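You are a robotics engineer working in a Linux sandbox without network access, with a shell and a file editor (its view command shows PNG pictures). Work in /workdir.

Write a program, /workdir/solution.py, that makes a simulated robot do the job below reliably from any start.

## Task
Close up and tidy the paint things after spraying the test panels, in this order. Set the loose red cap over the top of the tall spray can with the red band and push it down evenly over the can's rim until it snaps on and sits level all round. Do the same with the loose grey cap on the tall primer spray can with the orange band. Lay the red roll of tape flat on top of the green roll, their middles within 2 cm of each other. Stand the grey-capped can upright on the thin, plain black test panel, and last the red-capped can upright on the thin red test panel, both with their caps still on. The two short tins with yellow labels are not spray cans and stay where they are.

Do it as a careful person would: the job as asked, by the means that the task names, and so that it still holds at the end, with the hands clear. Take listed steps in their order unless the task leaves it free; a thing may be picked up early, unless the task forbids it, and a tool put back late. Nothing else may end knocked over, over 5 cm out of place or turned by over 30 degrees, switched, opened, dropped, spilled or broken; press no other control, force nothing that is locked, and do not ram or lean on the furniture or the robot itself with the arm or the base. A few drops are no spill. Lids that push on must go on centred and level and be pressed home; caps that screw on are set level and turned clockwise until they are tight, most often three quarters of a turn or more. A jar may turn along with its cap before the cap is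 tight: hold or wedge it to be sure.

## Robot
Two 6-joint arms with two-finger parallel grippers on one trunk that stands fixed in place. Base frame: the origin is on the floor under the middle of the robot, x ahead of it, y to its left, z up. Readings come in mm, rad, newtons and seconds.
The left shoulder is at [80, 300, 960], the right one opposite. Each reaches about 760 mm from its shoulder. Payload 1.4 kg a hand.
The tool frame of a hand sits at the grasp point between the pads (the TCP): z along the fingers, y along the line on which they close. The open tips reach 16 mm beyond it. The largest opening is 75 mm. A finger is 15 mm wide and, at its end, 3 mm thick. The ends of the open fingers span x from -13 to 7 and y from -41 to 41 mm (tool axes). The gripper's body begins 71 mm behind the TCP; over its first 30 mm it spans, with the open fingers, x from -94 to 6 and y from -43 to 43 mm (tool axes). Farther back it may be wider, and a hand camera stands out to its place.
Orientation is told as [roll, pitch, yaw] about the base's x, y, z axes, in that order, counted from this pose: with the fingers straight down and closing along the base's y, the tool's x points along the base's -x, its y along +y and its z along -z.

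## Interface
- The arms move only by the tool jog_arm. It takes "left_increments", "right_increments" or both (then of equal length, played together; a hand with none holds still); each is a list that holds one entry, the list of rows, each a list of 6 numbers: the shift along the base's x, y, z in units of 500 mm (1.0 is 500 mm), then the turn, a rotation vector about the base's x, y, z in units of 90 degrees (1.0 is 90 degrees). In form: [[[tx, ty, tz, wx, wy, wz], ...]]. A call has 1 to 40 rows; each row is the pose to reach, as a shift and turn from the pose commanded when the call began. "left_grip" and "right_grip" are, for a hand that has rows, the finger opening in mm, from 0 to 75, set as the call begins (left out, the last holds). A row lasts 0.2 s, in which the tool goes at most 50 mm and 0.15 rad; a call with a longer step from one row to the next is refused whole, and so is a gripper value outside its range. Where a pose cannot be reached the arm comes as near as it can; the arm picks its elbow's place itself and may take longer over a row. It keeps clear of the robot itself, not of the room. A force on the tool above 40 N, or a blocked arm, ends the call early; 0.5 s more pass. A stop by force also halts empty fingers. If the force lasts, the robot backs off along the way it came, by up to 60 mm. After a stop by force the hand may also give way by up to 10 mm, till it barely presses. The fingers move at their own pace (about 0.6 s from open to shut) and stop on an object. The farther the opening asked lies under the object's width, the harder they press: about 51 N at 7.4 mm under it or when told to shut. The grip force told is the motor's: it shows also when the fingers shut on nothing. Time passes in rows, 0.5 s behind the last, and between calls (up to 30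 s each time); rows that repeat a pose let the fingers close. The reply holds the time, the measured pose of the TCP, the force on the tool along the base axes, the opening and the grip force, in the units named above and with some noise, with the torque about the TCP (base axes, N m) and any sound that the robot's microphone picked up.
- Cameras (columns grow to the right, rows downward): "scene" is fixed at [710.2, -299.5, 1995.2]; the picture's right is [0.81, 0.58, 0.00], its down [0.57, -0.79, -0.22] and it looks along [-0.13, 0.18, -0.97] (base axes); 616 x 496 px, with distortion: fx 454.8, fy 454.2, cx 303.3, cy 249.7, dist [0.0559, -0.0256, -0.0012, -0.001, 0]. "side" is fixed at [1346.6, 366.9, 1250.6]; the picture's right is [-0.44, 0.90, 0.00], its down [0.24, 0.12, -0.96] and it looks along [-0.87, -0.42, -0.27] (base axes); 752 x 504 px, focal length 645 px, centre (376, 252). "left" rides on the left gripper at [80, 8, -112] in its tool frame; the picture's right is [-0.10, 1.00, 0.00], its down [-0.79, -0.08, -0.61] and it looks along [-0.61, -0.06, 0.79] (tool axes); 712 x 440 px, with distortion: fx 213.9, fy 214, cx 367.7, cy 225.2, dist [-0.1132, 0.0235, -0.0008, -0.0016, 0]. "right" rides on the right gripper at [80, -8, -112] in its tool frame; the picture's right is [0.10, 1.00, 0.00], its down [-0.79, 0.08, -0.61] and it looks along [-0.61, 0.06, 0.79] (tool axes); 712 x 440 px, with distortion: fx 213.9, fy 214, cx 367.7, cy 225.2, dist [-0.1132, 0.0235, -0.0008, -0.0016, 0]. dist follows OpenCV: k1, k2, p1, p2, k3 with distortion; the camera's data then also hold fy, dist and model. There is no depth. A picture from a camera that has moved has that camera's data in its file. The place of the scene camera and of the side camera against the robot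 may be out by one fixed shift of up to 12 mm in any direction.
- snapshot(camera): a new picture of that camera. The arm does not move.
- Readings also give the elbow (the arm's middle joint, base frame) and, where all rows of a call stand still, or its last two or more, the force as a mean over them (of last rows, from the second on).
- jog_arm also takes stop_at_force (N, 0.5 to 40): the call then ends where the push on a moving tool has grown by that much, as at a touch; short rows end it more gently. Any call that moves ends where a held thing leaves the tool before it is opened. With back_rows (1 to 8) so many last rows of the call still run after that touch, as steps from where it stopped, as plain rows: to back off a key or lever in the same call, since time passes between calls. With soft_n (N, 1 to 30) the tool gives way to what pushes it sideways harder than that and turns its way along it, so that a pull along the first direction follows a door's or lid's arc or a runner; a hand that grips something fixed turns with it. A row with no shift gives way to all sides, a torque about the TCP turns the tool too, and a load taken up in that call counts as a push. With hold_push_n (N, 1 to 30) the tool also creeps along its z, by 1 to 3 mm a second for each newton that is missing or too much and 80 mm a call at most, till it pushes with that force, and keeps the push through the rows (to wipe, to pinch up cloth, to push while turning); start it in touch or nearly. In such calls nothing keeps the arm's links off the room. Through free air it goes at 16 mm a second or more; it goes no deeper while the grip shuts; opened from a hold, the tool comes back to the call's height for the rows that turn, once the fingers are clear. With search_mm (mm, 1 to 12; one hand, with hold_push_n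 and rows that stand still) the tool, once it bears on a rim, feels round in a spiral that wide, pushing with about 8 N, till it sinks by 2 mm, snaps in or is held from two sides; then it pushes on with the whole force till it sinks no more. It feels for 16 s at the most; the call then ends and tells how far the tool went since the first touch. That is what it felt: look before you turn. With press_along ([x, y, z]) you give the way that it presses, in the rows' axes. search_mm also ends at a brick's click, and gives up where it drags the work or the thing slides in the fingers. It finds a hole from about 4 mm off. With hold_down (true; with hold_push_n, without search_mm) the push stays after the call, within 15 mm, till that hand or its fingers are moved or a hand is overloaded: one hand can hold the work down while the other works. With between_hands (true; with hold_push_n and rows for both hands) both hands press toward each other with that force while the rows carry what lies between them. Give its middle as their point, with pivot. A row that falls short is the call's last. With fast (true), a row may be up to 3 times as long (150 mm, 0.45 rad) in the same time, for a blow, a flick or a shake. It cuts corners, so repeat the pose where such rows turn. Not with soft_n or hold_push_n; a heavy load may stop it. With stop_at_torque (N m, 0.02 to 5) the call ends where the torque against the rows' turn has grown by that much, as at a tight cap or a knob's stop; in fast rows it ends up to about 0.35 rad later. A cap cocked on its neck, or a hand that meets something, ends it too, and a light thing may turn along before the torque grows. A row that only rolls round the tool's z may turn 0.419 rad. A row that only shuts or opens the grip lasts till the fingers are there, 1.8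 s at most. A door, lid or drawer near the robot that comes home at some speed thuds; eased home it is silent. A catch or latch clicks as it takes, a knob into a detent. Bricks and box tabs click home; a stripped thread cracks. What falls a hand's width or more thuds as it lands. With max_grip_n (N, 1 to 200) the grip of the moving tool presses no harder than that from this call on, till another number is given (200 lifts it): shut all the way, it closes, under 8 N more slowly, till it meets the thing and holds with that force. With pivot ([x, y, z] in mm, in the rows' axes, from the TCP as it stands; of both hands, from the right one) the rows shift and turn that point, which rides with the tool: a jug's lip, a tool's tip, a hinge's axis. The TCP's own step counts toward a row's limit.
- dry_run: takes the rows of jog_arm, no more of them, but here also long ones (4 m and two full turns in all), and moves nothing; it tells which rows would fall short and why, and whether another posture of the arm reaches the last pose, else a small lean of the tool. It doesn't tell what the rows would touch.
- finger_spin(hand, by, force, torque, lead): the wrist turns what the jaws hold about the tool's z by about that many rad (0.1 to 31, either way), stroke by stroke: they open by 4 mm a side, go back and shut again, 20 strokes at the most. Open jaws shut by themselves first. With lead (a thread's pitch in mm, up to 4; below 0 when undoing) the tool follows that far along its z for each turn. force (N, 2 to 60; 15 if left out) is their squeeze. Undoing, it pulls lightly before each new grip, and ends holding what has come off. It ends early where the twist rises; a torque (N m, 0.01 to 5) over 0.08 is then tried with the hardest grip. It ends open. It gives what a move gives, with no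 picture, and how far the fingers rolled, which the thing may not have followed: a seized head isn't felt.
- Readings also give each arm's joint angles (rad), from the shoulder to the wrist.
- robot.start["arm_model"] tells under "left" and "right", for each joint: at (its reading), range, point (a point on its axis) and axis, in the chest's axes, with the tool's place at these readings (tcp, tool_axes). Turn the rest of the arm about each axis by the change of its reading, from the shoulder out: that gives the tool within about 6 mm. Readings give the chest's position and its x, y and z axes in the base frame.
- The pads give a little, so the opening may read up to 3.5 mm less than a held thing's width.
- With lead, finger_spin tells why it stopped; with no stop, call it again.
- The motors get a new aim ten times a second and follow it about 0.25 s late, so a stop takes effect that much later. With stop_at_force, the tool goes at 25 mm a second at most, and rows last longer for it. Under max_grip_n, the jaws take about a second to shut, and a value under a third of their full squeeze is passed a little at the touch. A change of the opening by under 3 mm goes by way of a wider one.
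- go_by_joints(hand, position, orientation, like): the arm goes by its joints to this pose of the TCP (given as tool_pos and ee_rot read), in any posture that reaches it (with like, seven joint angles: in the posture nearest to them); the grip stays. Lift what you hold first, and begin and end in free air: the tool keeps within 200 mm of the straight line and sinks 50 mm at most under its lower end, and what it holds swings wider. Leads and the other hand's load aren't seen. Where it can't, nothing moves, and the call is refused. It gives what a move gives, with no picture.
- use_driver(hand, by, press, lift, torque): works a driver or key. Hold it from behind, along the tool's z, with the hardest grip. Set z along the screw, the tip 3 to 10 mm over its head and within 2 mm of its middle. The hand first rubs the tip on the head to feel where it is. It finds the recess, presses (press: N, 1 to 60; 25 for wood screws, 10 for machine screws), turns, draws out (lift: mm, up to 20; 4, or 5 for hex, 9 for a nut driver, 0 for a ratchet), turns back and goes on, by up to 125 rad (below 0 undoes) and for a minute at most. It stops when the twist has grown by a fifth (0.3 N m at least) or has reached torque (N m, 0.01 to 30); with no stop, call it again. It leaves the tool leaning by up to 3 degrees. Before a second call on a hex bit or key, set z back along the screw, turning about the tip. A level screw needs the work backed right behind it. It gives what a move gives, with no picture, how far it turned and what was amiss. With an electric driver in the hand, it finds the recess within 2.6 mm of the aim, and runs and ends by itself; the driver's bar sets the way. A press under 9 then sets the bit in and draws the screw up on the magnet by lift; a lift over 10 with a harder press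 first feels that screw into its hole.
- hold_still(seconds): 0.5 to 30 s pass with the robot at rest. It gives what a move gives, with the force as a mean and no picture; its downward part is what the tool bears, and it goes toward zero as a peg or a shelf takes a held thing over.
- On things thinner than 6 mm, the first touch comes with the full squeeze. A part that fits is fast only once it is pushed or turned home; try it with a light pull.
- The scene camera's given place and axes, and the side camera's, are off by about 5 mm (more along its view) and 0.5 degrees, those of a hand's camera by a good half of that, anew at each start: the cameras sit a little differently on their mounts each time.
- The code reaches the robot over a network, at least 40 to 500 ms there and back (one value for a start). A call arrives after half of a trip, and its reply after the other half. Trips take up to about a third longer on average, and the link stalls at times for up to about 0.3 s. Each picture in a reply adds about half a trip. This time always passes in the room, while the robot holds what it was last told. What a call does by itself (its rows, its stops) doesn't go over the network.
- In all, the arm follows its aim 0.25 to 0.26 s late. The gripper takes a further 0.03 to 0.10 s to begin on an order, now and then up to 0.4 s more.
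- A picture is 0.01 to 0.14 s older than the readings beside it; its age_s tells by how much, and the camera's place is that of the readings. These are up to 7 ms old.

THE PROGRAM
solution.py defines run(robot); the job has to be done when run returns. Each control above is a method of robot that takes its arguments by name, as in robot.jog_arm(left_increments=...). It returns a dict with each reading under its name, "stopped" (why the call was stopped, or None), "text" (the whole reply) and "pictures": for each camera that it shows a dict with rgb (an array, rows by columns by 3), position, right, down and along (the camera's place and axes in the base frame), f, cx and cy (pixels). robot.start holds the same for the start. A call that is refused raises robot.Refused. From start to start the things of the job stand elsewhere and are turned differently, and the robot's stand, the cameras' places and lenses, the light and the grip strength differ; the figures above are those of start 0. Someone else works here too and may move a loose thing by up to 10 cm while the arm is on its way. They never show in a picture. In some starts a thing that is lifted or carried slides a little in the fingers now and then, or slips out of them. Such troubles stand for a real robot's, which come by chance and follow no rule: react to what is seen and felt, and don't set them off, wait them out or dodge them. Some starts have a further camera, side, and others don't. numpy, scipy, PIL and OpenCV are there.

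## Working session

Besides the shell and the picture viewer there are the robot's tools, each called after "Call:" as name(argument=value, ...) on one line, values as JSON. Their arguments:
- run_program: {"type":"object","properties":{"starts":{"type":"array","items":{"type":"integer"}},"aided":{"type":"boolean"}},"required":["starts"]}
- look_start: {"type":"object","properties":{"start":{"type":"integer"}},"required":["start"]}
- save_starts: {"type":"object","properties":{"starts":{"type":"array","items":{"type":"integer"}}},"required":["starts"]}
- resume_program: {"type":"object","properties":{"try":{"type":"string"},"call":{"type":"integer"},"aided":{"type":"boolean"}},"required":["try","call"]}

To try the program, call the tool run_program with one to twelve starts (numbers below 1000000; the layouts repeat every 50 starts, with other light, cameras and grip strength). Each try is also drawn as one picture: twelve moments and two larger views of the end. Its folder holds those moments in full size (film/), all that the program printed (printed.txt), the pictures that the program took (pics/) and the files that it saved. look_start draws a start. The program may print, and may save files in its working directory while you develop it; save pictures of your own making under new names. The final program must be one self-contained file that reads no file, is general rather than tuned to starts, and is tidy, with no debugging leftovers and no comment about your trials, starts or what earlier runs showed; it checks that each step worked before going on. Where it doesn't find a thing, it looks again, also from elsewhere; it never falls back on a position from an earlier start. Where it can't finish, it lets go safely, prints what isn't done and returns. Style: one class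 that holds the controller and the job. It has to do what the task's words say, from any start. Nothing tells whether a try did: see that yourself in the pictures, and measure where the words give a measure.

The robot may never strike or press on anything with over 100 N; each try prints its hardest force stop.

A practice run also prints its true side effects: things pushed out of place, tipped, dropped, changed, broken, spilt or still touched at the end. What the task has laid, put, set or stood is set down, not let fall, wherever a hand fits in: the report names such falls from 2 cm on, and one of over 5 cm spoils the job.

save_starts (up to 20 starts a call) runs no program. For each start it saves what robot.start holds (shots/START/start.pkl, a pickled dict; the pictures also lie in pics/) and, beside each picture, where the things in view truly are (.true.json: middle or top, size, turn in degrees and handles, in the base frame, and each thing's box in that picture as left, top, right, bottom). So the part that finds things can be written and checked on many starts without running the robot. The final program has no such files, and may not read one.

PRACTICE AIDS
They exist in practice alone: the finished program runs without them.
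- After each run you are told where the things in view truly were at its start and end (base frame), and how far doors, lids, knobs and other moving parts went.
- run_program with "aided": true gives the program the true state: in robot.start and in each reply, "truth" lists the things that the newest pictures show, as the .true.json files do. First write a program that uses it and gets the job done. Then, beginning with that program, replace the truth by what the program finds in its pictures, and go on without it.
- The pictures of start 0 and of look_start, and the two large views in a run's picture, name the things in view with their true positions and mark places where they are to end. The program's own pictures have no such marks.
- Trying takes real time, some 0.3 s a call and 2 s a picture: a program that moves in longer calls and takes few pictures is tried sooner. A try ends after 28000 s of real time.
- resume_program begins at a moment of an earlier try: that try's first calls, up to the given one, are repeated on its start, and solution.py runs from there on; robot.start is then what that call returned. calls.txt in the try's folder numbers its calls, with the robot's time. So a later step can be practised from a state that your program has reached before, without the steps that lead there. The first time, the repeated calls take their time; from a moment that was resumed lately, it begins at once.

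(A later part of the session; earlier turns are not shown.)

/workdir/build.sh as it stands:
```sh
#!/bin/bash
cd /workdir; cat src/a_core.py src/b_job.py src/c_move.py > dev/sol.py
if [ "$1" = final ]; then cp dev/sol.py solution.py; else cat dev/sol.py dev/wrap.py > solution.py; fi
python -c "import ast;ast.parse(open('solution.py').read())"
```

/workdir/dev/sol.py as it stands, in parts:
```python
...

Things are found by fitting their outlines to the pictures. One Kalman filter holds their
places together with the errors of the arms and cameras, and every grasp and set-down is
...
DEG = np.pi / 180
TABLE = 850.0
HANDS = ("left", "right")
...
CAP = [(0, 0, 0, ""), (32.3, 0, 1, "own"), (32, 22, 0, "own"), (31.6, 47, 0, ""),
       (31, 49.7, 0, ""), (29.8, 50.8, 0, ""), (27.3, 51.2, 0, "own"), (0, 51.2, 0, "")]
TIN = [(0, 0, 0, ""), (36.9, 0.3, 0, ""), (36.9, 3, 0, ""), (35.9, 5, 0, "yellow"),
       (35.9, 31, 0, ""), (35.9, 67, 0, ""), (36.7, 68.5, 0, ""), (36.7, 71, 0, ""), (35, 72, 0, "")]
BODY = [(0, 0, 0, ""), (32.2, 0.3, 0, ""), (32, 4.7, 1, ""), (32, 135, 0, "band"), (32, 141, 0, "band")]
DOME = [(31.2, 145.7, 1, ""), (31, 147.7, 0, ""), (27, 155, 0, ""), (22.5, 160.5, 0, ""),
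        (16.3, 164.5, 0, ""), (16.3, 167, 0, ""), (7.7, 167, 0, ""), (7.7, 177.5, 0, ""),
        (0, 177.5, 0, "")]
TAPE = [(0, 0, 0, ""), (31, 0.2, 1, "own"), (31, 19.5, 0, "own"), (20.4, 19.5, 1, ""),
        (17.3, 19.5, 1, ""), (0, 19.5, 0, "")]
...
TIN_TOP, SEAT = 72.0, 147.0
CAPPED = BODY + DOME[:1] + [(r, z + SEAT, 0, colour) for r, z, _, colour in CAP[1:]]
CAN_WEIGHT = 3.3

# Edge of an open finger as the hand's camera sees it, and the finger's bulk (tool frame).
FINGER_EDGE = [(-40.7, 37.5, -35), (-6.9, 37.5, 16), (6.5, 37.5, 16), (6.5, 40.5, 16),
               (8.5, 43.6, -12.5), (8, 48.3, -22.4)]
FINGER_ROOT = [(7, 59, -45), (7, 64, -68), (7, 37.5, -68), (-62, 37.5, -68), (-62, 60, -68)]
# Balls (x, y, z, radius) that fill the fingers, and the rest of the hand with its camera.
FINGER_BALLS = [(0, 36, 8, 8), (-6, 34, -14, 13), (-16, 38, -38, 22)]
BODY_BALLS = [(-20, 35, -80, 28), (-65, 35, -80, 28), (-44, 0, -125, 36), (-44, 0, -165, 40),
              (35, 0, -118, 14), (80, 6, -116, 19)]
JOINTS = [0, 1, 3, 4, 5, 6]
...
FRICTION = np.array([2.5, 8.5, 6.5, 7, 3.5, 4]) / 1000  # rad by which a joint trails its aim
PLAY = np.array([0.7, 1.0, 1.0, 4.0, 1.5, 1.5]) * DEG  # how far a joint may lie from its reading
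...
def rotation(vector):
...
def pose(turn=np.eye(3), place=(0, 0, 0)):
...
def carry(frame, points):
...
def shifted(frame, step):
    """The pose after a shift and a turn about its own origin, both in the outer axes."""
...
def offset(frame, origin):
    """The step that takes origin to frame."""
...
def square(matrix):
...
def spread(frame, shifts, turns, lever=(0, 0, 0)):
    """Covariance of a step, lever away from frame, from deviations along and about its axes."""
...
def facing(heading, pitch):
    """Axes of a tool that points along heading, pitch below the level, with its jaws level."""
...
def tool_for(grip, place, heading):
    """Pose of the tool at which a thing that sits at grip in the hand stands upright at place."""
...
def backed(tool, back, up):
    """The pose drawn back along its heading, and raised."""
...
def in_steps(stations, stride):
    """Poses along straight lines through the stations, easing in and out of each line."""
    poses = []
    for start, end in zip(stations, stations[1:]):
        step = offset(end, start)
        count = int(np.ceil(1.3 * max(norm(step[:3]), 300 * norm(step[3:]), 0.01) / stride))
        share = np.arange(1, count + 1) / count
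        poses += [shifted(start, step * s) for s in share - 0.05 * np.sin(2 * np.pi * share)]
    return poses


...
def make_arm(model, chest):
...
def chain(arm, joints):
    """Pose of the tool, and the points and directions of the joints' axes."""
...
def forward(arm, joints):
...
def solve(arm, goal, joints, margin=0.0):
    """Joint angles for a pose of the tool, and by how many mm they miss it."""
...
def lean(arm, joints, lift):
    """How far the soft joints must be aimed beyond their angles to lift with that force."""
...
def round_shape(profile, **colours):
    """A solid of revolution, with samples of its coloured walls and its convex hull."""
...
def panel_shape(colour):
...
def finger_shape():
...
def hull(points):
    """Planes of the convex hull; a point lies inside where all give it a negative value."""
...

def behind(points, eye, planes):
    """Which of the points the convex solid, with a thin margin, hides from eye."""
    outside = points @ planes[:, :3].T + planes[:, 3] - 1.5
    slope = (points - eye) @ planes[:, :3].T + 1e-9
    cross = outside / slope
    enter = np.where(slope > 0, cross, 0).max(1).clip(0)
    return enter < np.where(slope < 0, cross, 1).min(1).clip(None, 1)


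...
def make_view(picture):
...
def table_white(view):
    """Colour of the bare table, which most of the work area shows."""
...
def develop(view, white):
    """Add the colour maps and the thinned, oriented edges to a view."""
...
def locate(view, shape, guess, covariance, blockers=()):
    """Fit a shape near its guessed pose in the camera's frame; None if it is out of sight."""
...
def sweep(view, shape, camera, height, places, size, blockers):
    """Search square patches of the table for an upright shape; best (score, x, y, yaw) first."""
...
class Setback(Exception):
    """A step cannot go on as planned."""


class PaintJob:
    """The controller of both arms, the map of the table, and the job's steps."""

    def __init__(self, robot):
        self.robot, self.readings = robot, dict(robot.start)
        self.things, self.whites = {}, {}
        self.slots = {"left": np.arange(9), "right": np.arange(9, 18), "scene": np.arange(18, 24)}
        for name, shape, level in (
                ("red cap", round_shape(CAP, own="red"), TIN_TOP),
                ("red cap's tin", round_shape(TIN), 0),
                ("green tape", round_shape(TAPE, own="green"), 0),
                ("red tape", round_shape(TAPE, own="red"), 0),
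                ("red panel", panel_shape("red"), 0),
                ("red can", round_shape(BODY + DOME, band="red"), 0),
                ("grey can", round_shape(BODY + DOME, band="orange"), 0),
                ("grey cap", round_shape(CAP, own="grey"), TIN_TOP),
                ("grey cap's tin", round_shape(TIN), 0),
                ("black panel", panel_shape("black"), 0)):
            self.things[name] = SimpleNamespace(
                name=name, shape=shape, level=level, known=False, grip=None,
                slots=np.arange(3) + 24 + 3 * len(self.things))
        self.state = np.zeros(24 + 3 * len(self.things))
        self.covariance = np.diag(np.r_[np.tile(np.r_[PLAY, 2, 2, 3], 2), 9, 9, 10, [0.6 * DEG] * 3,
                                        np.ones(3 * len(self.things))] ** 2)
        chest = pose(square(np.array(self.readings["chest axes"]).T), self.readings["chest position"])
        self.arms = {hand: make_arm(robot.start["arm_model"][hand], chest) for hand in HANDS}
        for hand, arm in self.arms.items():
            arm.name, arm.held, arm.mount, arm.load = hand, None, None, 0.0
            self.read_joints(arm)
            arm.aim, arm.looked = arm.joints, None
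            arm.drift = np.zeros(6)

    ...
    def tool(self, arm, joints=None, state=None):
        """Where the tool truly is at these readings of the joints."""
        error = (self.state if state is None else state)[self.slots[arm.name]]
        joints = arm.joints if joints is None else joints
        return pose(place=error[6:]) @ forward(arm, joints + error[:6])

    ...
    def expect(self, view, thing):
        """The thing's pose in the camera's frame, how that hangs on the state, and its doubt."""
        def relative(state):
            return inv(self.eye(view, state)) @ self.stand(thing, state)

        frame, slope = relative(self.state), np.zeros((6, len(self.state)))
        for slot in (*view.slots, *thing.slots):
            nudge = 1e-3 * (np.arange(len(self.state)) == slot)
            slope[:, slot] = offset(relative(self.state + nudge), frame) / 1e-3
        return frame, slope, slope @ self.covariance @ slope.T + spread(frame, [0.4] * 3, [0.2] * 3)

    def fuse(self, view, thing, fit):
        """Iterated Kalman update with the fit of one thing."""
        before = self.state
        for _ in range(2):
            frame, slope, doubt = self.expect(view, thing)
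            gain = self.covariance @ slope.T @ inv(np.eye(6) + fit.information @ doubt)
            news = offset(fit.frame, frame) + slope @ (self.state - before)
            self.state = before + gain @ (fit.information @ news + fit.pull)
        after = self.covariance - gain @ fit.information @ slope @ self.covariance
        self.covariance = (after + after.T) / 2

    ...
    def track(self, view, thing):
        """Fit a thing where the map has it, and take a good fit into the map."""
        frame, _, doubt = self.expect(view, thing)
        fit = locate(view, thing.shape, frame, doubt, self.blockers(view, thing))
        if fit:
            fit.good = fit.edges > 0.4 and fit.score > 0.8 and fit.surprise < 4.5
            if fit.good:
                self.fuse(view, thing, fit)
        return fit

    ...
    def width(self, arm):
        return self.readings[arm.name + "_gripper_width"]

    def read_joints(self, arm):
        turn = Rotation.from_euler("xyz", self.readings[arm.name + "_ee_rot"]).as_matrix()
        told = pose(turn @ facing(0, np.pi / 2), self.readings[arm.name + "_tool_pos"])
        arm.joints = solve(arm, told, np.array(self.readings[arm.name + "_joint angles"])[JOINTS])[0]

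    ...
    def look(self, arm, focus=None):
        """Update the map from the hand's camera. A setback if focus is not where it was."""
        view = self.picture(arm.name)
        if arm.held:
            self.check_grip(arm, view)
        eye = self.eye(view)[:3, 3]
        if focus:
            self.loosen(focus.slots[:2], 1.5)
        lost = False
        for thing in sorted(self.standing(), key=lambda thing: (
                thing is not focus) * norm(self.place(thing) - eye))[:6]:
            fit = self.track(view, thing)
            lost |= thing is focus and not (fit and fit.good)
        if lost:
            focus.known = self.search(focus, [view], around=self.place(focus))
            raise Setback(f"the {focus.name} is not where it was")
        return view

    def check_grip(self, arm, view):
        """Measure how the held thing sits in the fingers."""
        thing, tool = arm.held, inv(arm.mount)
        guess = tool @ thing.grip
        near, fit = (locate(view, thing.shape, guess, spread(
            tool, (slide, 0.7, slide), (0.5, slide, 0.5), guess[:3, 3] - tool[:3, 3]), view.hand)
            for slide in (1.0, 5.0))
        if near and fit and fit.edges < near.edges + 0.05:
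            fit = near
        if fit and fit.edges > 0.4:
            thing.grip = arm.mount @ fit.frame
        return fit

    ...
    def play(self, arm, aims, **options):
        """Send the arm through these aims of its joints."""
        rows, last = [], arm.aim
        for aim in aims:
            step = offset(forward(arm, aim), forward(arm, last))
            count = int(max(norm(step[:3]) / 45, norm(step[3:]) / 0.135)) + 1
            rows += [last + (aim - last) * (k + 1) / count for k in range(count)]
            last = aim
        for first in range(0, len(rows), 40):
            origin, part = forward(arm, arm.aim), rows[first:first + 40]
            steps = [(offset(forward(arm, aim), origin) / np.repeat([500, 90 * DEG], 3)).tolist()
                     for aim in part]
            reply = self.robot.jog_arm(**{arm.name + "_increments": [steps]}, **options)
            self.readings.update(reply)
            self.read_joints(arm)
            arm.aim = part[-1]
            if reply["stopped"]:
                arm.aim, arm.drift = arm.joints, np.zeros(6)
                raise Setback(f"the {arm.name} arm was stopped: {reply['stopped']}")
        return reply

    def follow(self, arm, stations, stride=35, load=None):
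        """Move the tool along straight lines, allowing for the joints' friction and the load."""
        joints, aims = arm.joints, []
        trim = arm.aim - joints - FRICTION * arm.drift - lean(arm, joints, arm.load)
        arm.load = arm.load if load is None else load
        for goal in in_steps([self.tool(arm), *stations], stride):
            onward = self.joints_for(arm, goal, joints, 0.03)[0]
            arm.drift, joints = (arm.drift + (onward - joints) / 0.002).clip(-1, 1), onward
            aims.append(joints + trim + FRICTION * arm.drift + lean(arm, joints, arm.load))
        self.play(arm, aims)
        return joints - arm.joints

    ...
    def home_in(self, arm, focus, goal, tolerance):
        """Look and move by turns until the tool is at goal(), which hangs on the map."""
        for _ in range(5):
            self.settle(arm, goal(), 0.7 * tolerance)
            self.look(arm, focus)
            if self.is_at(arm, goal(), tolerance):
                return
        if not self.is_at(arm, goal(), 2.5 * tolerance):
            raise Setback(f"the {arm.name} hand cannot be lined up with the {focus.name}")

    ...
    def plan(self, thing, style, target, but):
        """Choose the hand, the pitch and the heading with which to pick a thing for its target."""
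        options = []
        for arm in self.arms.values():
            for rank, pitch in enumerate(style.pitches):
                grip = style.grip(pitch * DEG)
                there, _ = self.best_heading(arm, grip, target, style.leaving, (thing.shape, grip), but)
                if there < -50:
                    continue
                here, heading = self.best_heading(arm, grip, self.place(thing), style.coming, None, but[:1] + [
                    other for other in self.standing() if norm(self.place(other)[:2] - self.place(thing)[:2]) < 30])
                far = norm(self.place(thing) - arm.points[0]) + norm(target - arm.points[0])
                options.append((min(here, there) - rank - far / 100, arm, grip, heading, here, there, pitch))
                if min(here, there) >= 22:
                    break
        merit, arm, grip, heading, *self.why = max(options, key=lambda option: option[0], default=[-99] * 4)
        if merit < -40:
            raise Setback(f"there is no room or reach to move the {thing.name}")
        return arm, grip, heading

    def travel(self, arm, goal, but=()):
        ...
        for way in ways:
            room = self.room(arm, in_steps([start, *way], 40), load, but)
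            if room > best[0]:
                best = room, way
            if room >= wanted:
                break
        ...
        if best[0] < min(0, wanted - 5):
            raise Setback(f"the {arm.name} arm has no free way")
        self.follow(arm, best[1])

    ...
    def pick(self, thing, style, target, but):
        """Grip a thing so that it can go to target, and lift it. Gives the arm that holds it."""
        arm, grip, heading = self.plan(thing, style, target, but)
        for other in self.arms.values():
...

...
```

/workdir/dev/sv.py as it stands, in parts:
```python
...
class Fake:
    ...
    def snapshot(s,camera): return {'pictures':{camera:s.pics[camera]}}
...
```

```bash
cd /workdir; cp -r src src_v1; python - <<'E'
import re
s=open('src/a_core.py').read()
s=s.replace('''CAN_WEIGHT = 3.3
''','')
s=s.replace('''        count = int(np.ceil(1.3 * max(norm(step[:3]), 300 * norm(step[3:]), 0.01) / stride))
        share = np.arange(1, count + 1) / count
        poses += [shifted(start, step * s) for s in share - 0.05 * np.sin(2 * np.pi * share)]
    return poses
''','''        count = 3 + int(1.5 * max(norm(step[:3]), 300 * norm(step[3:])) / stride)
        share = np.arange(1, count + 1) / count
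        poses += [shifted(start, step * s) for s in share ** 2 * (3 - 2 * share)]
    return poses


# How each kind of thing is handled: the grip, its pitches by preference (degrees), the weight (N),
# and the stations (back, up) at which the hand looks on its way to the grasp and to the set-down.
CAP_STYLE = SimpleNamespace(grip=cap_grip, pitches=(25, 20, 15, 11, 7, 3, 36, 42, 50), weight=0.0,
                            grasp=[(100, 60), (60, 35), (28, 12)], drop=[(45, 55), (0, 48), (0, 22)])
TAPE_STYLE = SimpleNamespace(grip=tape_grip, pitches=(65, 57, 50, 43, 36, 30), weight=0.0,
                             grasp=[(35, 100), (15, 55), (4, 24)], drop=[(20, 55), (0, 35), (0, 18)])
CAN_STYLE = SimpleNamespace(grip=can_grip, pitches=(18, 14, 10, 6, 2), weight=3.6,
                            grasp=[(165, 40), (80, 15), (35, 0)], drop=[(70, 40), (0, 35), (0, 20)])
# Places (x, y, z) and headings and pitches (degrees) from which the left hand views the table;
# the right hand mirrors them. The first is where the arms wait.
LOOKOUTS = [((350, 260, 1090), -8, 42), ((400, 130, 1150), 0, 60), ((400, 450, 1120), -35, 55)]
''')
open('src/a_core.py','w').write(s)
E
cat > src/b_job.py <<'E'


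# ---------------------------------------------------------------- the job

class Setback(Exception):
    """A step cannot go on as planned."""


class PaintJob:
    """The controller of both arms, the map of the table, and the job's steps."""

    def __init__(self, robot):
        self.robot, self.readings = robot, dict(robot.start)
        self.things, self.whites, self.sounds = {}, {}, ""
        self.slots = {"left": np.arange(9), "right": np.arange(9, 18), "scene": np.arange(18, 24)}
        self.add("red cap", round_shape(CAP, own="red"), CAP_STYLE, "red can", tin="red cap's tin")
        self.add("green tape", round_shape(TAPE, own="green"))
        self.add("red tape", round_shape(TAPE, own="red"), TAPE_STYLE, "green tape")
        self.add("red panel", panel_shape("red"))
        self.add("black panel", panel_shape("black"))
        for colour, band, panel in (("red", "red", "red panel"), ("grey", "orange", "black panel")):
            self.add(colour + " can", round_shape(BODY + DOME, band=band), CAN_STYLE, panel,
                     seat=SEAT, capped=round_shape(CAPPED, band=band, own=colour))
        self.add("grey cap", round_shape(CAP, own="grey"), CAP_STYLE, "grey can", tin="grey cap's tin")
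        self.add("red cap's tin", round_shape(TIN))
        self.add("grey cap's tin", round_shape(TIN))
        # The state: joint errors and a shift for each arm, the scene camera's error, the things.
        doubts = np.r_[np.tile(np.r_[PLAY, 2, 2, 3], 2), 9, 9, 10, [0.6 * DEG] * 3,
                       np.ones(3 * len(self.things))]
        self.state, self.covariance = np.zeros(len(doubts)), np.diag(doubts ** 2)
        chest = pose(square(np.array(robot.start["chest axes"]).T), robot.start["chest position"])
        self.arms = {hand: make_arm(robot.start["arm_model"][hand], chest) for hand in HANDS}
        for hand, arm in self.arms.items():
            arm.name, arm.held, arm.mount, arm.looked = hand, None, None, None
            self.read_joints(arm)
            arm.aim, arm.load, arm.drift = arm.joints, 0.0, np.zeros(6)

    def add(self, name, shape, style=None, goal=None, tin=None, seat=None, capped=None):
        """Enter a thing: goal is what it is to go on, seat the height at which it bears others."""
        self.things[name] = SimpleNamespace(
            name=name, shape=shape, style=style, goal=goal, tin=tin, seat=seat or shape.height,
            capped=capped, level=0.0, known=False, grip=None,
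            slots=np.arange(3) + 24 + 3 * len(self.things))

    def width(self, arm):
        return self.readings[arm.name + "_gripper_width"]

    def read_joints(self, arm):
        turn = Rotation.from_euler("xyz", self.readings[arm.name + "_ee_rot"]).as_matrix()
        told = pose(turn @ facing(0, np.pi / 2), self.readings[arm.name + "_tool_pos"])
        angles = np.array(self.readings[arm.name + "_joint angles"])[JOINTS]
        arm.joints = solve(arm, told, angles)[0]

    # ------------------------------------------------------------ the map

    def tool(self, arm, joints=None, state=None):
        """Where the tool truly is at these readings of the joints."""
        error = (self.state if state is None else state)[self.slots[arm.name]]
        joints = arm.joints if joints is None else joints
        return pose(place=error[6:]) @ forward(arm, joints + error[:6])

    def joints_for(self, arm, goal, seed, margin):
        error = self.state[self.slots[arm.name]]
        joints, miss = solve(arm, pose(place=-error[6:]) @ goal, seed + error[:6], margin)
        return joints - error[:6], miss

    def eye(self, view, state=None):
        state = self.state if state is None else state
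        if view.arm is None:
            return shifted(view.given, state[view.slots])
        return self.tool(view.arm, view.joints, state) @ view.arm.mount

    def stand(self, thing, state=None):
        x, y, yaw = (self.state if state is None else state)[thing.slots]
        return pose(rotation([0, 0, yaw]), (x, y, TABLE + thing.level))

    def place(self, thing, up=0.0):
        return self.stand(thing)[:3, 3] + [0, 0, up]

    def standing(self, *but):
        return [thing for thing in self.things.values()
                if thing.known and thing.grip is None and all(thing is not one for one in but)]

    def put_on_map(self, thing, place, level, doubt, yaw=0.0):
        slots = thing.slots
        self.state[slots] = [place[0], place[1], yaw]
        self.covariance[slots, :] = self.covariance[:, slots] = 0
        self.covariance[slots, slots] = np.square([doubt, doubt, 1e-3 if thing.shape.round else 0.1])
        thing.level = level

    def loosen(self, slots, doubt):
        self.covariance[slots, slots] += np.square(doubt)

    def expect(self, view, thing):
        """The thing's pose in the camera's frame, how that hangs on the state, and its doubt."""
        def relative(state):
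            return inv(self.eye(view, state)) @ self.stand(thing, state)

        frame, slope = relative(self.state), np.zeros((6, len(self.state)))
        for slot in (*view.slots, *thing.slots):
            nudge = 1e-3 * (np.arange(len(self.state)) == slot)
            slope[:, slot] = offset(relative(self.state + nudge), frame) / 1e-3
        return frame, slope, slope @ self.covariance @ slope.T + spread(frame, [0.4] * 3, [0.2] * 3)

    def fuse(self, view, thing, fit):
        """Iterated Kalman update with the fit of one thing."""
        before = self.state
        for _ in range(2):
            frame, slope, doubt = self.expect(view, thing)
            gain = self.covariance @ slope.T @ inv(np.eye(6) + fit.information @ doubt)
            news = offset(fit.frame, frame) + slope @ (self.state - before)
            self.state = before + gain @ (fit.information @ news + fit.pull)
        after = self.covariance - gain @ fit.information @ slope @ self.covariance
        self.covariance = (after + after.T) / 2

    # ------------------------------------------------------------ seeing

    def picture(self, camera):
        view = make_view(self.robot.snapshot(camera=camera)["pictures"][camera])
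        if camera not in self.whites:
            self.whites[camera] = table_white(view)
        develop(view, self.whites[camera])
        view.slots, view.arm, view.hand = self.slots[camera], self.arms.get(camera), []
        if view.arm:
            self.attach(view, view.arm)
        view.links = [link for arm in self.arms.values() if arm is not view.arm
                      for link in link_hulls(chain(arm, arm.joints)[1], self.tool(arm))]
        return view

    def attach(self, view, arm):
        """Tie a hand camera's view to its arm's posture and its fingers."""
        if arm.mount is None:
            arm.told = inv(view.given) @ forward(arm, arm.joints)
            fingers = locate(view, finger_shape(), arm.told, spread(arm.told, [3] * 3, [0.05] * 3))
            arm.mount = inv(fingers.frame if fingers and fingers.edges > 0.5 else arm.told)
        view.joints = arm.joints = solve(arm, view.given @ arm.told, arm.joints)[0]
        if arm.looked is not None:
            moved = abs(arm.joints - arm.looked)
            self.loosen(view.slots[:6], PLAY * 0.3 * np.minimum(1, 0.15 + moved + moved.max()))
        arm.looked = arm.joints
        finger = np.array(FINGER_EDGE + FINGER_ROOT) + [1, self.width(arm) / 2 - 37.5, 1]
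        view.hand = [(inv(arm.mount), hull(part)) for part in (finger, finger * [1, -1, 1], PALM)]

    def blockers(self, view, *but):
        """The solids that may hide things, each as its pose in the camera's frame and its hull."""
        solids = [(self.stand(thing), thing.shape.hull) for thing in self.standing(*but)
                  if thing.shape.round]
        solids += [(self.tool(arm) @ arm.held.grip, arm.held.shape.hull)
                   for arm in self.arms.values() if arm.held]
        back = inv(self.eye(view))
        return [(back @ frame, planes) for frame, planes in solids + view.links] + view.hand

    def track(self, view, thing):
        """Fit a thing where the map has it, and take a good fit into the map."""
        frame, _, doubt = self.expect(view, thing)
        fit = locate(view, thing.shape, frame, doubt, self.blockers(view, thing))
        if fit:
            fit.good = fit.edges > 0.4 and fit.score > 0.8 and fit.surprise < 4.5
            if fit.good:
                self.fuse(view, thing, fit)
        return fit

    def fits(self, thing, views):
        return list(filter(None, (self.track(view, thing) for view in views)))

    def is_gone(self, thing, views):
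        self.loosen(thing.slots[:2], 1.5)
        return sum(fit.share * (fit.edges - 0.4) for fit in self.fits(thing, views)) < -0.1

    def haunts(self, thing):
        """Where to search for a thing: what to fit with it, its level, the patches and their size."""
        tin, goal = self.things.get(thing.tin), self.things.get(thing.goal)
        everywhere = [patch for patch in product(range(380, 800, 100), range(-600, 601, 100))
                      if np.hypot(patch[0] - 60, abs(patch[1]) - 300) < 800]
        if tin:
            yield [thing, tin], tin.seat, everywhere, 100
        yield [thing], 0.0, everywhere, 100
        if goal and goal.known:
            yield [thing], goal.level + goal.seat, [self.place(goal)[:2]], 40
        if self.place(thing)[0]:
            steps = product((-100, -50, 0, 50, 100), repeat=2)
            yield [thing], 0.0, [self.place(thing)[:2] + step for step in steps], 50

    def candidates(self, thing, view, parts, level, patches, size):
        """The likeliest few places (x, y, yaw) in one view that other things leave free."""
        taken = [(self.place(other)[:2], 55) for other in self.standing(*parts)
                 if other.shape.round == thing.shape.round and other.level + other.seat > level + 3
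                 and level + thing.seat > other.level + 3]
        found = []
        for _, x, y, yaw in sweep(view, thing.shape, self.eye(view), TABLE + level, patches, size,
                                  self.blockers(view, *parts)):
            if len(found) < 4 and all(norm(spot - [x, y]) > gap for spot, gap in taken):
                taken.append((np.array([x, y]), 25))
                found.append((x, y, yaw))
        return found

    def find(self, thing, views):
        """Search for a thing, and map it where the evidence of all the views is best."""
        def saved():
            return (self.state.copy(), self.covariance.copy(),
                    [(one.level, one.known) for one in self.things.values()])

        def restore(state, covariance, marks):
            self.state, self.covariance = state.copy(), covariance.copy()
            for one, (level, known) in zip(self.things.values(), marks):
                one.level, one.known = level, known

        start = best = saved()
        most = 0.15
        for (parts, level, patches, size), view in product(self.haunts(thing), views):
            for x, y, yaw in self.candidates(thing, view, parts, level, patches, size):
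                evidence = []
                for part, height, doubt in zip(parts, (level, 0.0), (12, 4)):
                    self.put_on_map(part, (x, y), height, doubt, yaw)
                    part.known = True
                    fits = self.fits(part, sorted(views, key=lambda one: one is not view))
                    evidence.append(sum(fit.share * (fit.score - 0.85 if fit.good else -0.15)
                                        for fit in fits))
                    x, y, _ = self.place(part)
                if evidence[0] > 0 and evidence[-1] > -0.2 and sum(evidence) > most:
                    most, best = sum(evidence), saved()
                restore(*start)
            if most > 0.6:
                break
        restore(*best)
        return most

    def review(self):
        """Check the whole map with all the cameras. Tells whether anything has changed place."""
        self.readings.update(self.robot.hold_still(seconds=1.5))
        for arm in self.arms.values():
            self.read_joints(arm)
        views = [self.picture(camera) for camera in ("scene", *HANDS)]
        before = [(thing, self.place(thing)) for thing in self.standing()]
        for thing, _ in before:
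            thing.known = not self.is_gone(thing, views)
        for thing in 2 * list(self.things.values()):
            if not thing.known and thing.grip is None:
                self.find(thing, views)
        return any(not thing.known or norm(self.place(thing) - place) > 8 for thing, place in before)

    def watch(self):
        """A setback if the scene camera shows that something has been moved."""
        views = [self.picture("scene")]
        if any(self.is_gone(thing, views) for thing in self.standing()) and self.review():
            raise Setback("something on the table has been moved")

    def look(self, arm, focus=None):
        """Update the map from the hand's camera. A setback if focus is not where it was."""
        view = self.picture(arm.name)
        if arm.held:
            self.check_grip(arm, view)
        if focus:
            self.loosen(focus.slots[:2], 1.5)
        eye, lost = self.eye(view)[:3, 3], False
        for thing in sorted(self.standing(), key=lambda thing: (
                thing is not focus) * norm(self.place(thing) - eye))[:6]:
            fit = self.track(view, thing)
            lost |= thing is focus and not (fit and fit.good)
        if lost and self.review():
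            raise Setback(f"the {focus.name} is not where it was")

    def check_grip(self, arm, view):
        """Measure how the held thing sits in the fingers."""
        thing, tool = arm.held, inv(arm.mount)
        guess = tool @ thing.grip
        near, wide = (locate(view, thing.shape, guess, spread(
            tool, (slide, 0.7, slide), (0.5, slide, 0.5), guess[:3, 3] - tool[:3, 3]), view.hand)
            for slide in (1.0, 5.0))
        fit = wide if near and wide and wide.edges > max(0.5, near.edges + 0.08) else near
        if fit and fit.edges > 0.4:
            thing.grip = arm.mount @ fit.frame
        return fit

E
cat > src/c_move.py <<'E'
    # ------------------------------------------------------------ moving

    def play(self, arm, aims, **options):
        """Send the arm through these aims of its joints."""
        rows, last = [], arm.aim
        for aim in aims:
            step = offset(forward(arm, aim), forward(arm, last))
            count = 1 + int(max(norm(step[:3]) / 45, norm(step[3:]) / 0.13, abs(aim - last).max() / 0.07))
            rows += [last + (aim - last) * (k + 1) / count for k in range(count)]
            last = aim
        for first in range(0, len(rows), 40):
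            origin, part = forward(arm, arm.aim), rows[first:first + 40]
            steps = [(offset(forward(arm, aim), origin) / np.repeat([500, 90 * DEG], 3)).tolist()
                     for aim in part]
            reply = self.robot.jog_arm(**{arm.name + "_increments": [steps]}, **options)
            self.readings.update(reply)
            self.sounds += reply["text"].partition("heard:")[2]
            self.read_joints(arm)
            arm.aim = part[-1]
            if reply["stopped"]:
                arm.aim, arm.load, arm.drift = arm.joints, 0.0, np.zeros(6)
            if arm.held and self.width(arm) < 2 * arm.held.shape.radius - 20:
                thing = self.let_go(arm, 0.0)
                thing.known = False
                raise Setback(f"the {thing.name} has slipped out of the fingers")
            if reply["stopped"]:
                raise Setback(f"the {arm.name} arm was stopped: {reply['stopped']}")

    def follow(self, arm, stations, stride=35):
        """Move the tool along straight lines, allowing for the joints' friction and the load."""
        joints, aims = arm.joints, []
        trim = arm.aim - joints - FRICTION * arm.drift - lean(arm, joints, arm.load)
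        trim = trim.clip(-0.04, 0.04)
        arm.load = arm.held.style.weight if arm.held else 0.0
        for goal in in_steps([self.tool(arm), *stations], stride):
            onward = self.joints_for(arm, goal, joints, 0.03)[0]
            arm.drift, joints = (arm.drift + (onward - joints) / 0.002).clip(-1, 1), onward
            aims.append(joints + trim + FRICTION * arm.drift + lean(arm, joints, arm.load))
        self.play(arm, aims)

    def push(self, arm, *forces):
        """Bear straight down with these forces in turn, each soft joint leaning by its share.

        Gives how far the tool has sunk."""
        height, unit = self.tool(arm)[2, 3], lean(arm, arm.joints, -1.0)
        ramp = [push for start, end in zip((-arm.load, *forces), forces)
                for push in np.linspace(start, end, 3 + int(abs(end - start) / 1.8))]
        arm.load, arm.drift = -forces[-1], np.zeros(6)
        self.play(arm, [arm.joints + unit * push for push in ramp])
        return height - self.tool(arm)[2, 3]

    def is_at(self, arm, goal, tolerance):
        miss = offset(goal, self.tool(arm))
        return (abs(miss[:3] @ goal[:3, 1]) < tolerance and norm(miss[:3]) < 1.7 * tolerance
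                and norm(miss[3:]) < (0.5 + 0.5 * tolerance) * DEG)

    def settle(self, arm, goal, tolerance, stride=25):
        for _ in range(4):
            if self.is_at(arm, goal, tolerance):
                break
            self.follow(arm, [goal], stride)

    def home_in(self, arm, focus, goal, tolerance):
        """Look and move by turns until the tool is at goal(), which hangs on the map."""
        for _ in range(5):
            self.settle(arm, goal(), 0.7 * tolerance)
            self.look(arm, focus)
            if self.is_at(arm, goal(), tolerance):
                return
        if not self.is_at(arm, goal(), 2.5 * tolerance):
            raise Setback(f"the {arm.name} hand cannot be lined up")

    def set_jaws(self, arm, opening):
        self.play(arm, [arm.aim] * 4, **{arm.name + "_grip": opening})

    # ------------------------------------------------------------ planning

    def room(self, arm, tools, seed, load=None, but=()):
        """Free space round the arm and its load at each of these poses; below -50 out of reach."""
        fingers = np.array(FINGER_BALLS) + [0, self.width(arm) / 2 - 37.5, 0, 0]
        balls = np.array([ball * np.array([1, side, 1, 1]) for ball in (*BODY_BALLS, *fingers)
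                          for side in (1, -1)])
        if load:
            shape, grip = load
            rims = [(np.cos(angle) * shape.radius, np.sin(angle) * shape.radius, height)
                    for angle in np.arange(12) * 30 * DEG for height in (0, shape.height)]
            balls = np.vstack([balls, np.c_[carry(grip, rims), np.zeros(len(rims))]])
        things = [thing for thing in self.things.values()
                  if thing.grip is None and all(thing is not one for one in but)]
        tops = np.array([self.place(thing, thing.shape.height) for thing in things])
        radii = np.array([thing.shape.radius for thing in things])
        joints, free = seed, np.zeros(len(tools))
        for k, tool in enumerate(tools):
            joints, miss = self.joints_for(arm, tool, joints, 0.12)
            if miss > 1:
                free[k:] = -50 - miss
                break
            points = chain(arm, joints)[1]
            centres = np.vstack([carry(tool, balls[:, :3]), np.linspace(*points[2:4], 7), points[4]])
            sizes = np.r_[balls[:, 3], [38] * 8]
            wide = norm(centres[:, None, :2] - tops[:, :2], axis=2) - radii
            over = centres[:, None, 2] - tops[:, 2]
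            gaps = np.hypot(wide.clip(0), over.clip(0)) + np.maximum(wide, over).clip(None, 0)
            table = (centres[:, 2] - sizes)[:2 * len(BODY_BALLS)].min() - TABLE
            elbow = 60 * (joints[2] - arm.limits[2, 0])
            free[k] = min(40, (gaps.min(1) - sizes).min(), table, elbow)
        return free

    def best_heading(self, arm, grip, place, stations, load=None):
        """The merit and the heading that leave the hand most room at a place and on the way in."""
        but = [thing for thing in self.things.values() if norm((self.place(thing) - place)[:2]) < 30]
        bearing, options = np.arctan2(*(place - arm.points[0])[1::-1]), []
        for aside in (0, -8, 8, -16, 16, -24, 24, -32, 32, -42, 42, -54, 54):
            tool = tool_for(grip, place, bearing + aside * DEG)
            tools = [backed(tool, *station) for station in stations] + [tool]
            room = self.room(arm, tools, arm.zero, load, but).min()
            options.append((min(room, 25) - 0.12 * abs(aside), bearing + aside * DEG))
            if room >= 25 or (aside == 0 and room < -70):
                break
        return max(options)

    def plan(self, thing, target):
        """The merit, hand, grip and heading that serve best to take a thing to its target."""
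        style, start, options = thing.style, self.place(thing), [(-np.inf,) * 4]
        for arm in self.arms.values():
            far = norm(start - arm.points[0]) + norm(target - arm.points[0])
            for rank, pitch in enumerate(style.pitches):
                grip = style.grip(pitch * DEG)
                there, _ = self.best_heading(arm, grip, target, style.drop, (thing.shape, grip))
                if there > -50:
                    here, heading = self.best_heading(arm, grip, start, style.grasp)
                    options.append((min(here, there) - rank - (far - 1200) / 100, arm, grip, heading))
                    if min(here, there) >= 22:
                        break
        return max(options, key=lambda option: option[0])

    def ways(self, arm, start, goal):
        """Ways between two poses, the best first: short, and with a load low and over the table."""
        def aside(tool, back, height):
            reach = norm((tool[:3, 3] - arm.points[0])[:2])
            return backed(tool, np.clip(reach - 330, 0, back), max(0, height - tool[2, 3]))

        def cost(way):
            length = sum(norm((end - begin)[:3, 3]) for begin, end in zip([start] + way, way))
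            if arm.held:
                feet = np.array([(tool @ arm.held.grip)[:3, 3] for tool in way])
                front = min(self.place(thing)[0] for thing in self.standing())
                length += 4 * feet[:, 2].max() + 12 * max(0, front - 15 - feet[:, 0].min())
            return length

        low, high = sorted((start[2, 3], goal[2, 3]))
        ways = [[goal]]
        for rise, first, last in product((0, 25, 60, 110, 170), *[(0, 60, 130, 220)] * 2):
            out, back = aside(start, first, high + rise), aside(goal, last, high + rise)
            ways.append([out, back, goal])
            if first:
                ways.append([aside(start, first, low), out, back, goal])
                ways.append([aside(start, 0, high + rise), out, back, goal])
        return sorted(ways, key=cost)

    def travel(self, arm, goal):
        """Go to a pose by the best way that keeps clear of the mapped things."""
        start, load = self.tool(arm), arm.held and (arm.held.shape, arm.held.grip)
        ends = [self.room(arm, [end], arm.joints, load)[0] for end in (start, goal)]
        best = -np.inf, None
        for way in self.ways(arm, start, goal):
            tools = in_steps([start, *way], 60)
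            gone = np.cumsum([norm((b - a)[:3, 3]) for a, b in zip([start] + tools, tools)])
            needed = np.minimum(*(end + (far - 30).clip(0) / 4
                                  for end, far in zip(ends, (gone, gone[-1] - gone))))
            spare = (self.room(arm, tools, arm.joints, load) - needed.clip(None, 25)).min()
            if spare > best[0]:
                best = spare, way
            if spare > -3:
                break
        if best[0] < -15 or ends[1] < -5:
            raise Setback(f"the {arm.name} arm has no free way")
        self.follow(arm, best[1])
        return best

    def park(self, arm, lookout=LOOKOUTS[0]):
        (x, y, z), heading, pitch = lookout
        side = np.sign(arm.points[0, 1])
        goal = pose(facing(side * heading * DEG, pitch * DEG), (x, side * y, z))
        if arm.mount is None:
            self.follow(arm, [backed(self.tool(arm), 15, 105), goal])
        elif not self.is_at(arm, goal, 15):
            self.travel(arm, goal)

    # ------------------------------------------------------------ handling

    def approach(self, arm, focus, goal, stations, tolerances):
        """Go in towards goal() by way of the stations, looking at each."""
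        self.travel(arm, backed(goal(), *stations[0]))
        if not arm.held and self.width(arm) < 72:
            self.set_jaws(arm, 75)
        self.watch()
        self.look(arm, focus)
        for station, tolerance in zip(stations[1:], tolerances):
            self.home_in(arm, focus, lambda: backed(goal(), *station), tolerance)

    def pick(self, thing, target):
        """Grip a thing so that it can go to target, and lift it. Gives the arm that holds it."""
        merit, arm, grip, heading = self.plan(thing, target)
        if merit < -15:
            raise Setback(f"there is no room or reach to move the {thing.name}")
        for other in self.arms.values():
            if other is not arm:
                self.park(other)

        def goal():
            return tool_for(grip, self.place(thing), heading)

        self.approach(arm, thing, goal, thing.style.grasp, (4, 2))
        self.settle(arm, goal(), 2, 15)
        self.set_jaws(arm, 0)
        if abs(self.width(arm) - 2 * thing.shape.radius + 1) > 4:
            self.set_jaws(arm, 75)
            raise Setback(f"the fingers have missed the {thing.name}")
        thing.grip, arm.held = inv(self.tool(arm)) @ self.stand(thing), thing
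        self.look(arm)
        self.follow(arm, [backed(self.tool(arm), 0, 35)], 20)
        self.look(arm)
        return arm

    def bring(self, arm, target, focus=None):
        """Carry the held thing to target(), and lower it till it is borne there."""
        thing = arm.held
        _, heading = self.best_heading(arm, thing.grip, target(), thing.style.drop,
                                       (thing.shape, thing.grip))

        def goal():
            return tool_for(thing.grip, target(), heading)

        self.approach(arm, focus, goal, thing.style.drop, (3, 1.5))
        self.follow(arm, [goal()], 7)
        self.push(arm, 2)
        if abs(offset(goal(), self.tool(arm))[2]) > 12:
            self.follow(arm, [backed(goal(), *thing.style.drop[1])], 15)
            raise Setback(f"the {thing.name} does not come to rest where it should")

    def let_go(self, arm, level):
        thing = arm.held
        self.put_on_map(thing, (self.tool(arm) @ thing.grip)[:3, 3], level, 3)
        thing.grip = arm.held = None
        return thing

    def release(self, arm, level):
        """Take the pressure off, open the fingers and draw them back."""
        self.push(arm, 0)
        thing = self.let_go(arm, level)
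        self.set_jaws(arm, 75)
        self.follow(arm, [backed(self.tool(arm), *station) for station in thing.style.grasp[:0:-1]], 25)

    def put_back(self, arm):
        if arm.held:
            thing = arm.held
            self.bring(arm, lambda: self.place(thing))
            self.release(arm, thing.level)

    def press_home(self, arm):
        """Press the held cap down until it snaps, and try it with a pull too light to lift the can."""
        for force in (18, 25):
            self.push(arm, force, 0)
            if "snap" in self.sounds:
                break
        if self.push(arm, -2.6) < -8:
            self.follow(arm, [backed(self.tool(arm), 0, 25)], 15)
            raise Setback(f"the {arm.held.name} has not snapped on")

    # ------------------------------------------------------------ steps

    def put_on_goal(self, thing):
        """One step of the job: put a thing on what it belongs on."""
        base = self.things[thing.goal]

        def target():
            return self.place(base, base.seat)

        if not (thing.known and base.known):
            raise Setback(f"the {(base if thing.known else thing).name} cannot be found")
        arm = next((arm for arm in self.arms.values() if arm.held is thing), None)
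        if arm is None:
            for other in self.arms.values():
                self.put_back(other)
            arm = self.pick(thing, target())
        self.sounds = ""
        self.bring(arm, target, base if base.shape.round else None)
        if base.capped:
            self.press_home(arm)
        self.release(arm, base.level + base.seat)
        if base.capped:
            del self.things[thing.name]
            thing, base.shape, base.seat = base, base.capped, base.capped.height
        self.look(arm, thing)

    def is_done(self, thing):
        base = self.things[thing.goal]
        return (not base.capped and thing.grip is None
                and norm(self.place(thing) - self.place(base, base.seat)) < 11)

    def to_do(self):
        """The things that are not yet in place, in the order of the job; a fitted cap is its can's."""
        order = ("red cap", "grey cap", "red tape", "grey can", "red can")
        things = [self.things[name] for name in order if name in self.things]
        return [thing for thing in things if not self.is_done(thing)]

    def survey(self, lookouts):
        """Bring the map up to date, looking from one lookout after the other for what is missing."""
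        for lookout in lookouts:
            for arm in self.arms.values() if lookout else ():
                self.put_back(arm)
                self.park(arm, lookout)
            self.review()
            if all(thing.known for thing in self.things.values() if "tin" not in thing.name):
                return

    def run(self):
        lookouts = LOOKOUTS
        for _ in range(10):
            try:
                self.survey(lookouts)
                if not self.to_do():
                    return print("Both cans are capped and on their panels; the tapes are stacked.")
                for thing in self.to_do():
                    self.put_on_goal(thing)
                lookouts = LOOKOUTS
            except (Setback, self.robot.Refused) as why:
                print(f"Setback: {why}.")
                lookouts = [None] + LOOKOUTS
        self.give_up()

    def give_up(self):
        for arm in self.arms.values():
            for action in (self.put_back, self.put_back, self.park):
                try:
                    action(arm)
                except (Setback, self.robot.Refused) as why:
                    print(f"Setback: {why}.")
        for thing in self.to_do():
            print(f"Not done: the {thing.name} is not on the {thing.goal}.")


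def run(robot):
    PaintJob(robot).run()
E
python - <<'E'
s=open('/workdir/src/a_core.py').read()
s=s.replace('''# Balls (x, y, z, radius)''','''PALM = list(product((-94, 7), (-64, 64), (-58, -190)))
# Balls (x, y, z, radius)''')
s=s.replace('''def behind(points''','''def link_hulls(points, tool):
    """Generous solids round an arm's links and its hand, each with the pose of its planes."""
    cube = np.array(list(product((-45, 45), repeat=3)))
    links = [np.vstack([start + cube, end + cube]) for start, end in zip(points[1:4], points[2:5])]
    fingers = list(product((-62, 10), (-55, 55), (-60, 16)))
    camera = list(product((0, 105), (-30, 30), (-90, -140)))
    return [(np.eye(4), hull(link)) for link in links] + [(tool, hull(part)) for part in (PALM, fingers, camera)]


def behind(points''')
open('/workdir/src/a_core.py','w').write(s)
E
cat > dev/wrap.py <<'E'


# ---- development only
import pickle as _pk, time as _time, builtins as _bi, traceback as _tb
np.set_printoptions(precision=1,suppress=True,linewidth=220)
class _Proxy:
    def __init__(s,r,log): s.r=r; s.start=r.start; s.Refused=r.Refused; s.log=log; s.calls=[('start',{},r.start)]; s.truth=r.start.get('truth'); s.t=0; s.npic=0
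    def __getattr__(s,n):
        def f(**k):
            rep=getattr(s.r,n)(**k); s.calls.append((n,k,rep)); s.t=rep.get('t',s.t)
            if n=='snapshot': s.truth=rep.get('truth'); s.npic+=1
            else:
                x=[l for l in rep['text'].split('\n') if not l.startswith(('left','right','chest','t:'))]
                if x: s.log('   TEXT',x)
            return rep
        return f
_KIND={'cap':'lid','can':'spray can','tape':'insulating tape','panel':'paint test panel','tin':'small wax polish tin'}
_HOOK=None
def _dev(robot,out='log.txt',save=True):
    fo=open(out,'w')
    def log(*a): _bi.print('%3d %5.0f'%(len(px.calls)-1,px.t),*a,file=fo); fo.flush()
    px=_Proxy(robot,log); j=PaintJob(px); depth=[0]; frames=[]
    global print
    print=lambda *a:(log('SAY',*a),_bi.print(int(px.t),*a))
    def true(t,p):
        c=[o for o in px.truth or [] if o['name']==_KIND[t.name.split()[-1]]]
        if not c: return None
        o=min(c,key=lambda o:norm(np.array(o['centre'])-p)); return o if norm(np.array(o['centre'])[:2]-p[:2])<60 else None
    def wrap(n,post):
        if not hasattr(j,n): return
        f=getattr(j,n)
        def g(*a,**k):
            if n=='find': depth[0]+=1
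            t0=_time.process_time()
            try: r=f(*a,**k)
            finally:
                if n=='find': depth[0]-=1
            j._dt=_time.process_time()-t0
            post(r,*a,**k); return r
        setattr(j,n,g)
    def p_pic(v,c):
        v.dev=dict(call=len(px.calls)-1,fits=[]); frames.append(v.dev); v.cam=c
        if v.arm: log('PIC',c,'tool',j.tool(v.arm)[:3,3],'pitch %.1f'%(-np.arcsin(j.tool(v.arm)[2,2])/DEG),'dq',j.state[v.slots[:6]]/DEG,'w',j.width(v.arm))
        else: log('PIC',c)
    def p_track(fit,v,t):
        if fit and not depth[0]:
            o=true(t,j.place(t,t.shape.height/2)); v.dev['fits'].append((t.name,t.shape.height,fit.frame,fit.good))
            log('     %-14s %s %s e%.2f c%.2f s%.1f h%.1f'%(t.name,v.cam[0],'ok' if fit.good else '--',fit.edges,fit.colour,fit.surprise,fit.share),'err',None if o is None else (j.place(t)[:2]-o['centre'][:2]), '' if o is None or o['tilt']<1 else 'TILT %s'%o['tilt'])
    def p_grip(fit,arm,v):
        t=arm.held; P=j.tool(arm)@t.grip; hh={'cap':25.75,'can':89.5,'tape':9.5}[t.name.split()[-1]]; c=carry(P,[0,0,hh]); o=true(t,c)
        if fit: v.dev['fits'].append((t.name,t.shape.height,fit.frame,True))
        log('     HELD',t.name,'e%.2f c%.2f s%.1f h%.1f'%(fit.edges,fit.colour,fit.surprise,fit.share) if fit else None,'grip',carry(t.grip,[0,0,hh]),t.grip[:3,2]/DEG,'tilt',P[:2,2]/DEG,'err',None if o is None else (c-o['centre'],o['tilt']))
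    def p_search(r,t,views,**k):
        o=true(t,j.place(t,t.shape.height/2)); log('FIND',t.name,t.known,'%.2f'%(r or 0),j.place(t),None if o is None else j.place(t)[:2]-o['centre'][:2],'cpu %.1f'%j._dt)
    def p_follow(r,arm,st,*a,**k):
        e=offset(j.tool(arm),st[-1]); log('  move',arm.name[0],len(st),st[-1][:3,3],'miss',e[:3],e[3:]/DEG,'trim',(arm.aim-arm.joints-FRICTION*arm.drift-lean(arm,arm.joints,arm.load))*1000)
    wrap('picture',p_pic); wrap('track',p_track); wrap('check_grip',p_grip); wrap('find',p_search); wrap('follow',p_follow)
    wrap('plan',lambda r,t,*a:log('PLAN',t.name,'%.1f'%r[0],*([r[1].name,'pitch %.0f'%(-np.arcsin(inv(r[2])[2,2])/DEG),'heading %.0f'%(r[3]/DEG)] if r[0]>-1e9 else []),'cpu %.1f'%j._dt))
    wrap('travel',lambda r,*a,**k:log('TRAVEL',*(['%.1f'%r[0],*[w[:3,3].round() for w in r[1]]] if r else []),'cpu %.1f'%j._dt))
    wrap('push',lambda r,arm,*f:log('PUSH',f,'%.1f'%r,j.tool(arm)[:3,3]))
    wrap('review',lambda r,*a:log('REVIEW',r))
    wrap('is_gone',lambda r,t,v:r and log('GONE',t.name,len(v)))
    wrap('set_jaws',lambda r,arm,o:log('JAWS',o,j.width(arm),j.tool(arm)[:3,3]))
    if _HOOK: _HOOK(j,px,log)
    t0=_time.process_time()
    try: j.run()
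    except Exception: log(_tb.format_exc()); raise
    finally:
        log('END cpu',_time.process_time()-t0,'pics',px.npic); fo.close()
        if save:
            for n,k,r in px.calls:
                for p in r.get('pictures',{}).values(): p['rgb']=cv2.imencode('.png',np.ascontiguousarray(p['rgb']))[1]
            _pk.dump((px.calls,frames),open('log.pkl','wb'))
def run(robot): _dev(robot)
E
./build.sh; python - <<'E'
import sys,pickle; sys.path.insert(0,'/workdir/dev')
from sol import *
st=pickle.load(open('/workdir/shots/0/start.pkl','rb')); j=PaintJob(SimpleNamespace(start=st))
a=j.arms['left']; print(a.limits,a.zero,a.points.round())
E
```

```text
[[-2.58309    3.01942  ]
 [-1.53589    2.05949  ]
 [ 0.3401653  3.05433  ]
 [-1.53589    1.53589  ]
 [ 0.03491    3.10669  ]
 [-2.05949    2.05949  ]] [ 0.00454  0.46688  1.62647  1.04615  1.56434 -0.00576] [[  60.  300.  919.]
 [  80.  300.  960.]
 [ 199.  299. 1196.]
 [ 441.  298. 1125.]
 [ 481.  298. 1051.]
 [ 441.  298. 1016.]]
```

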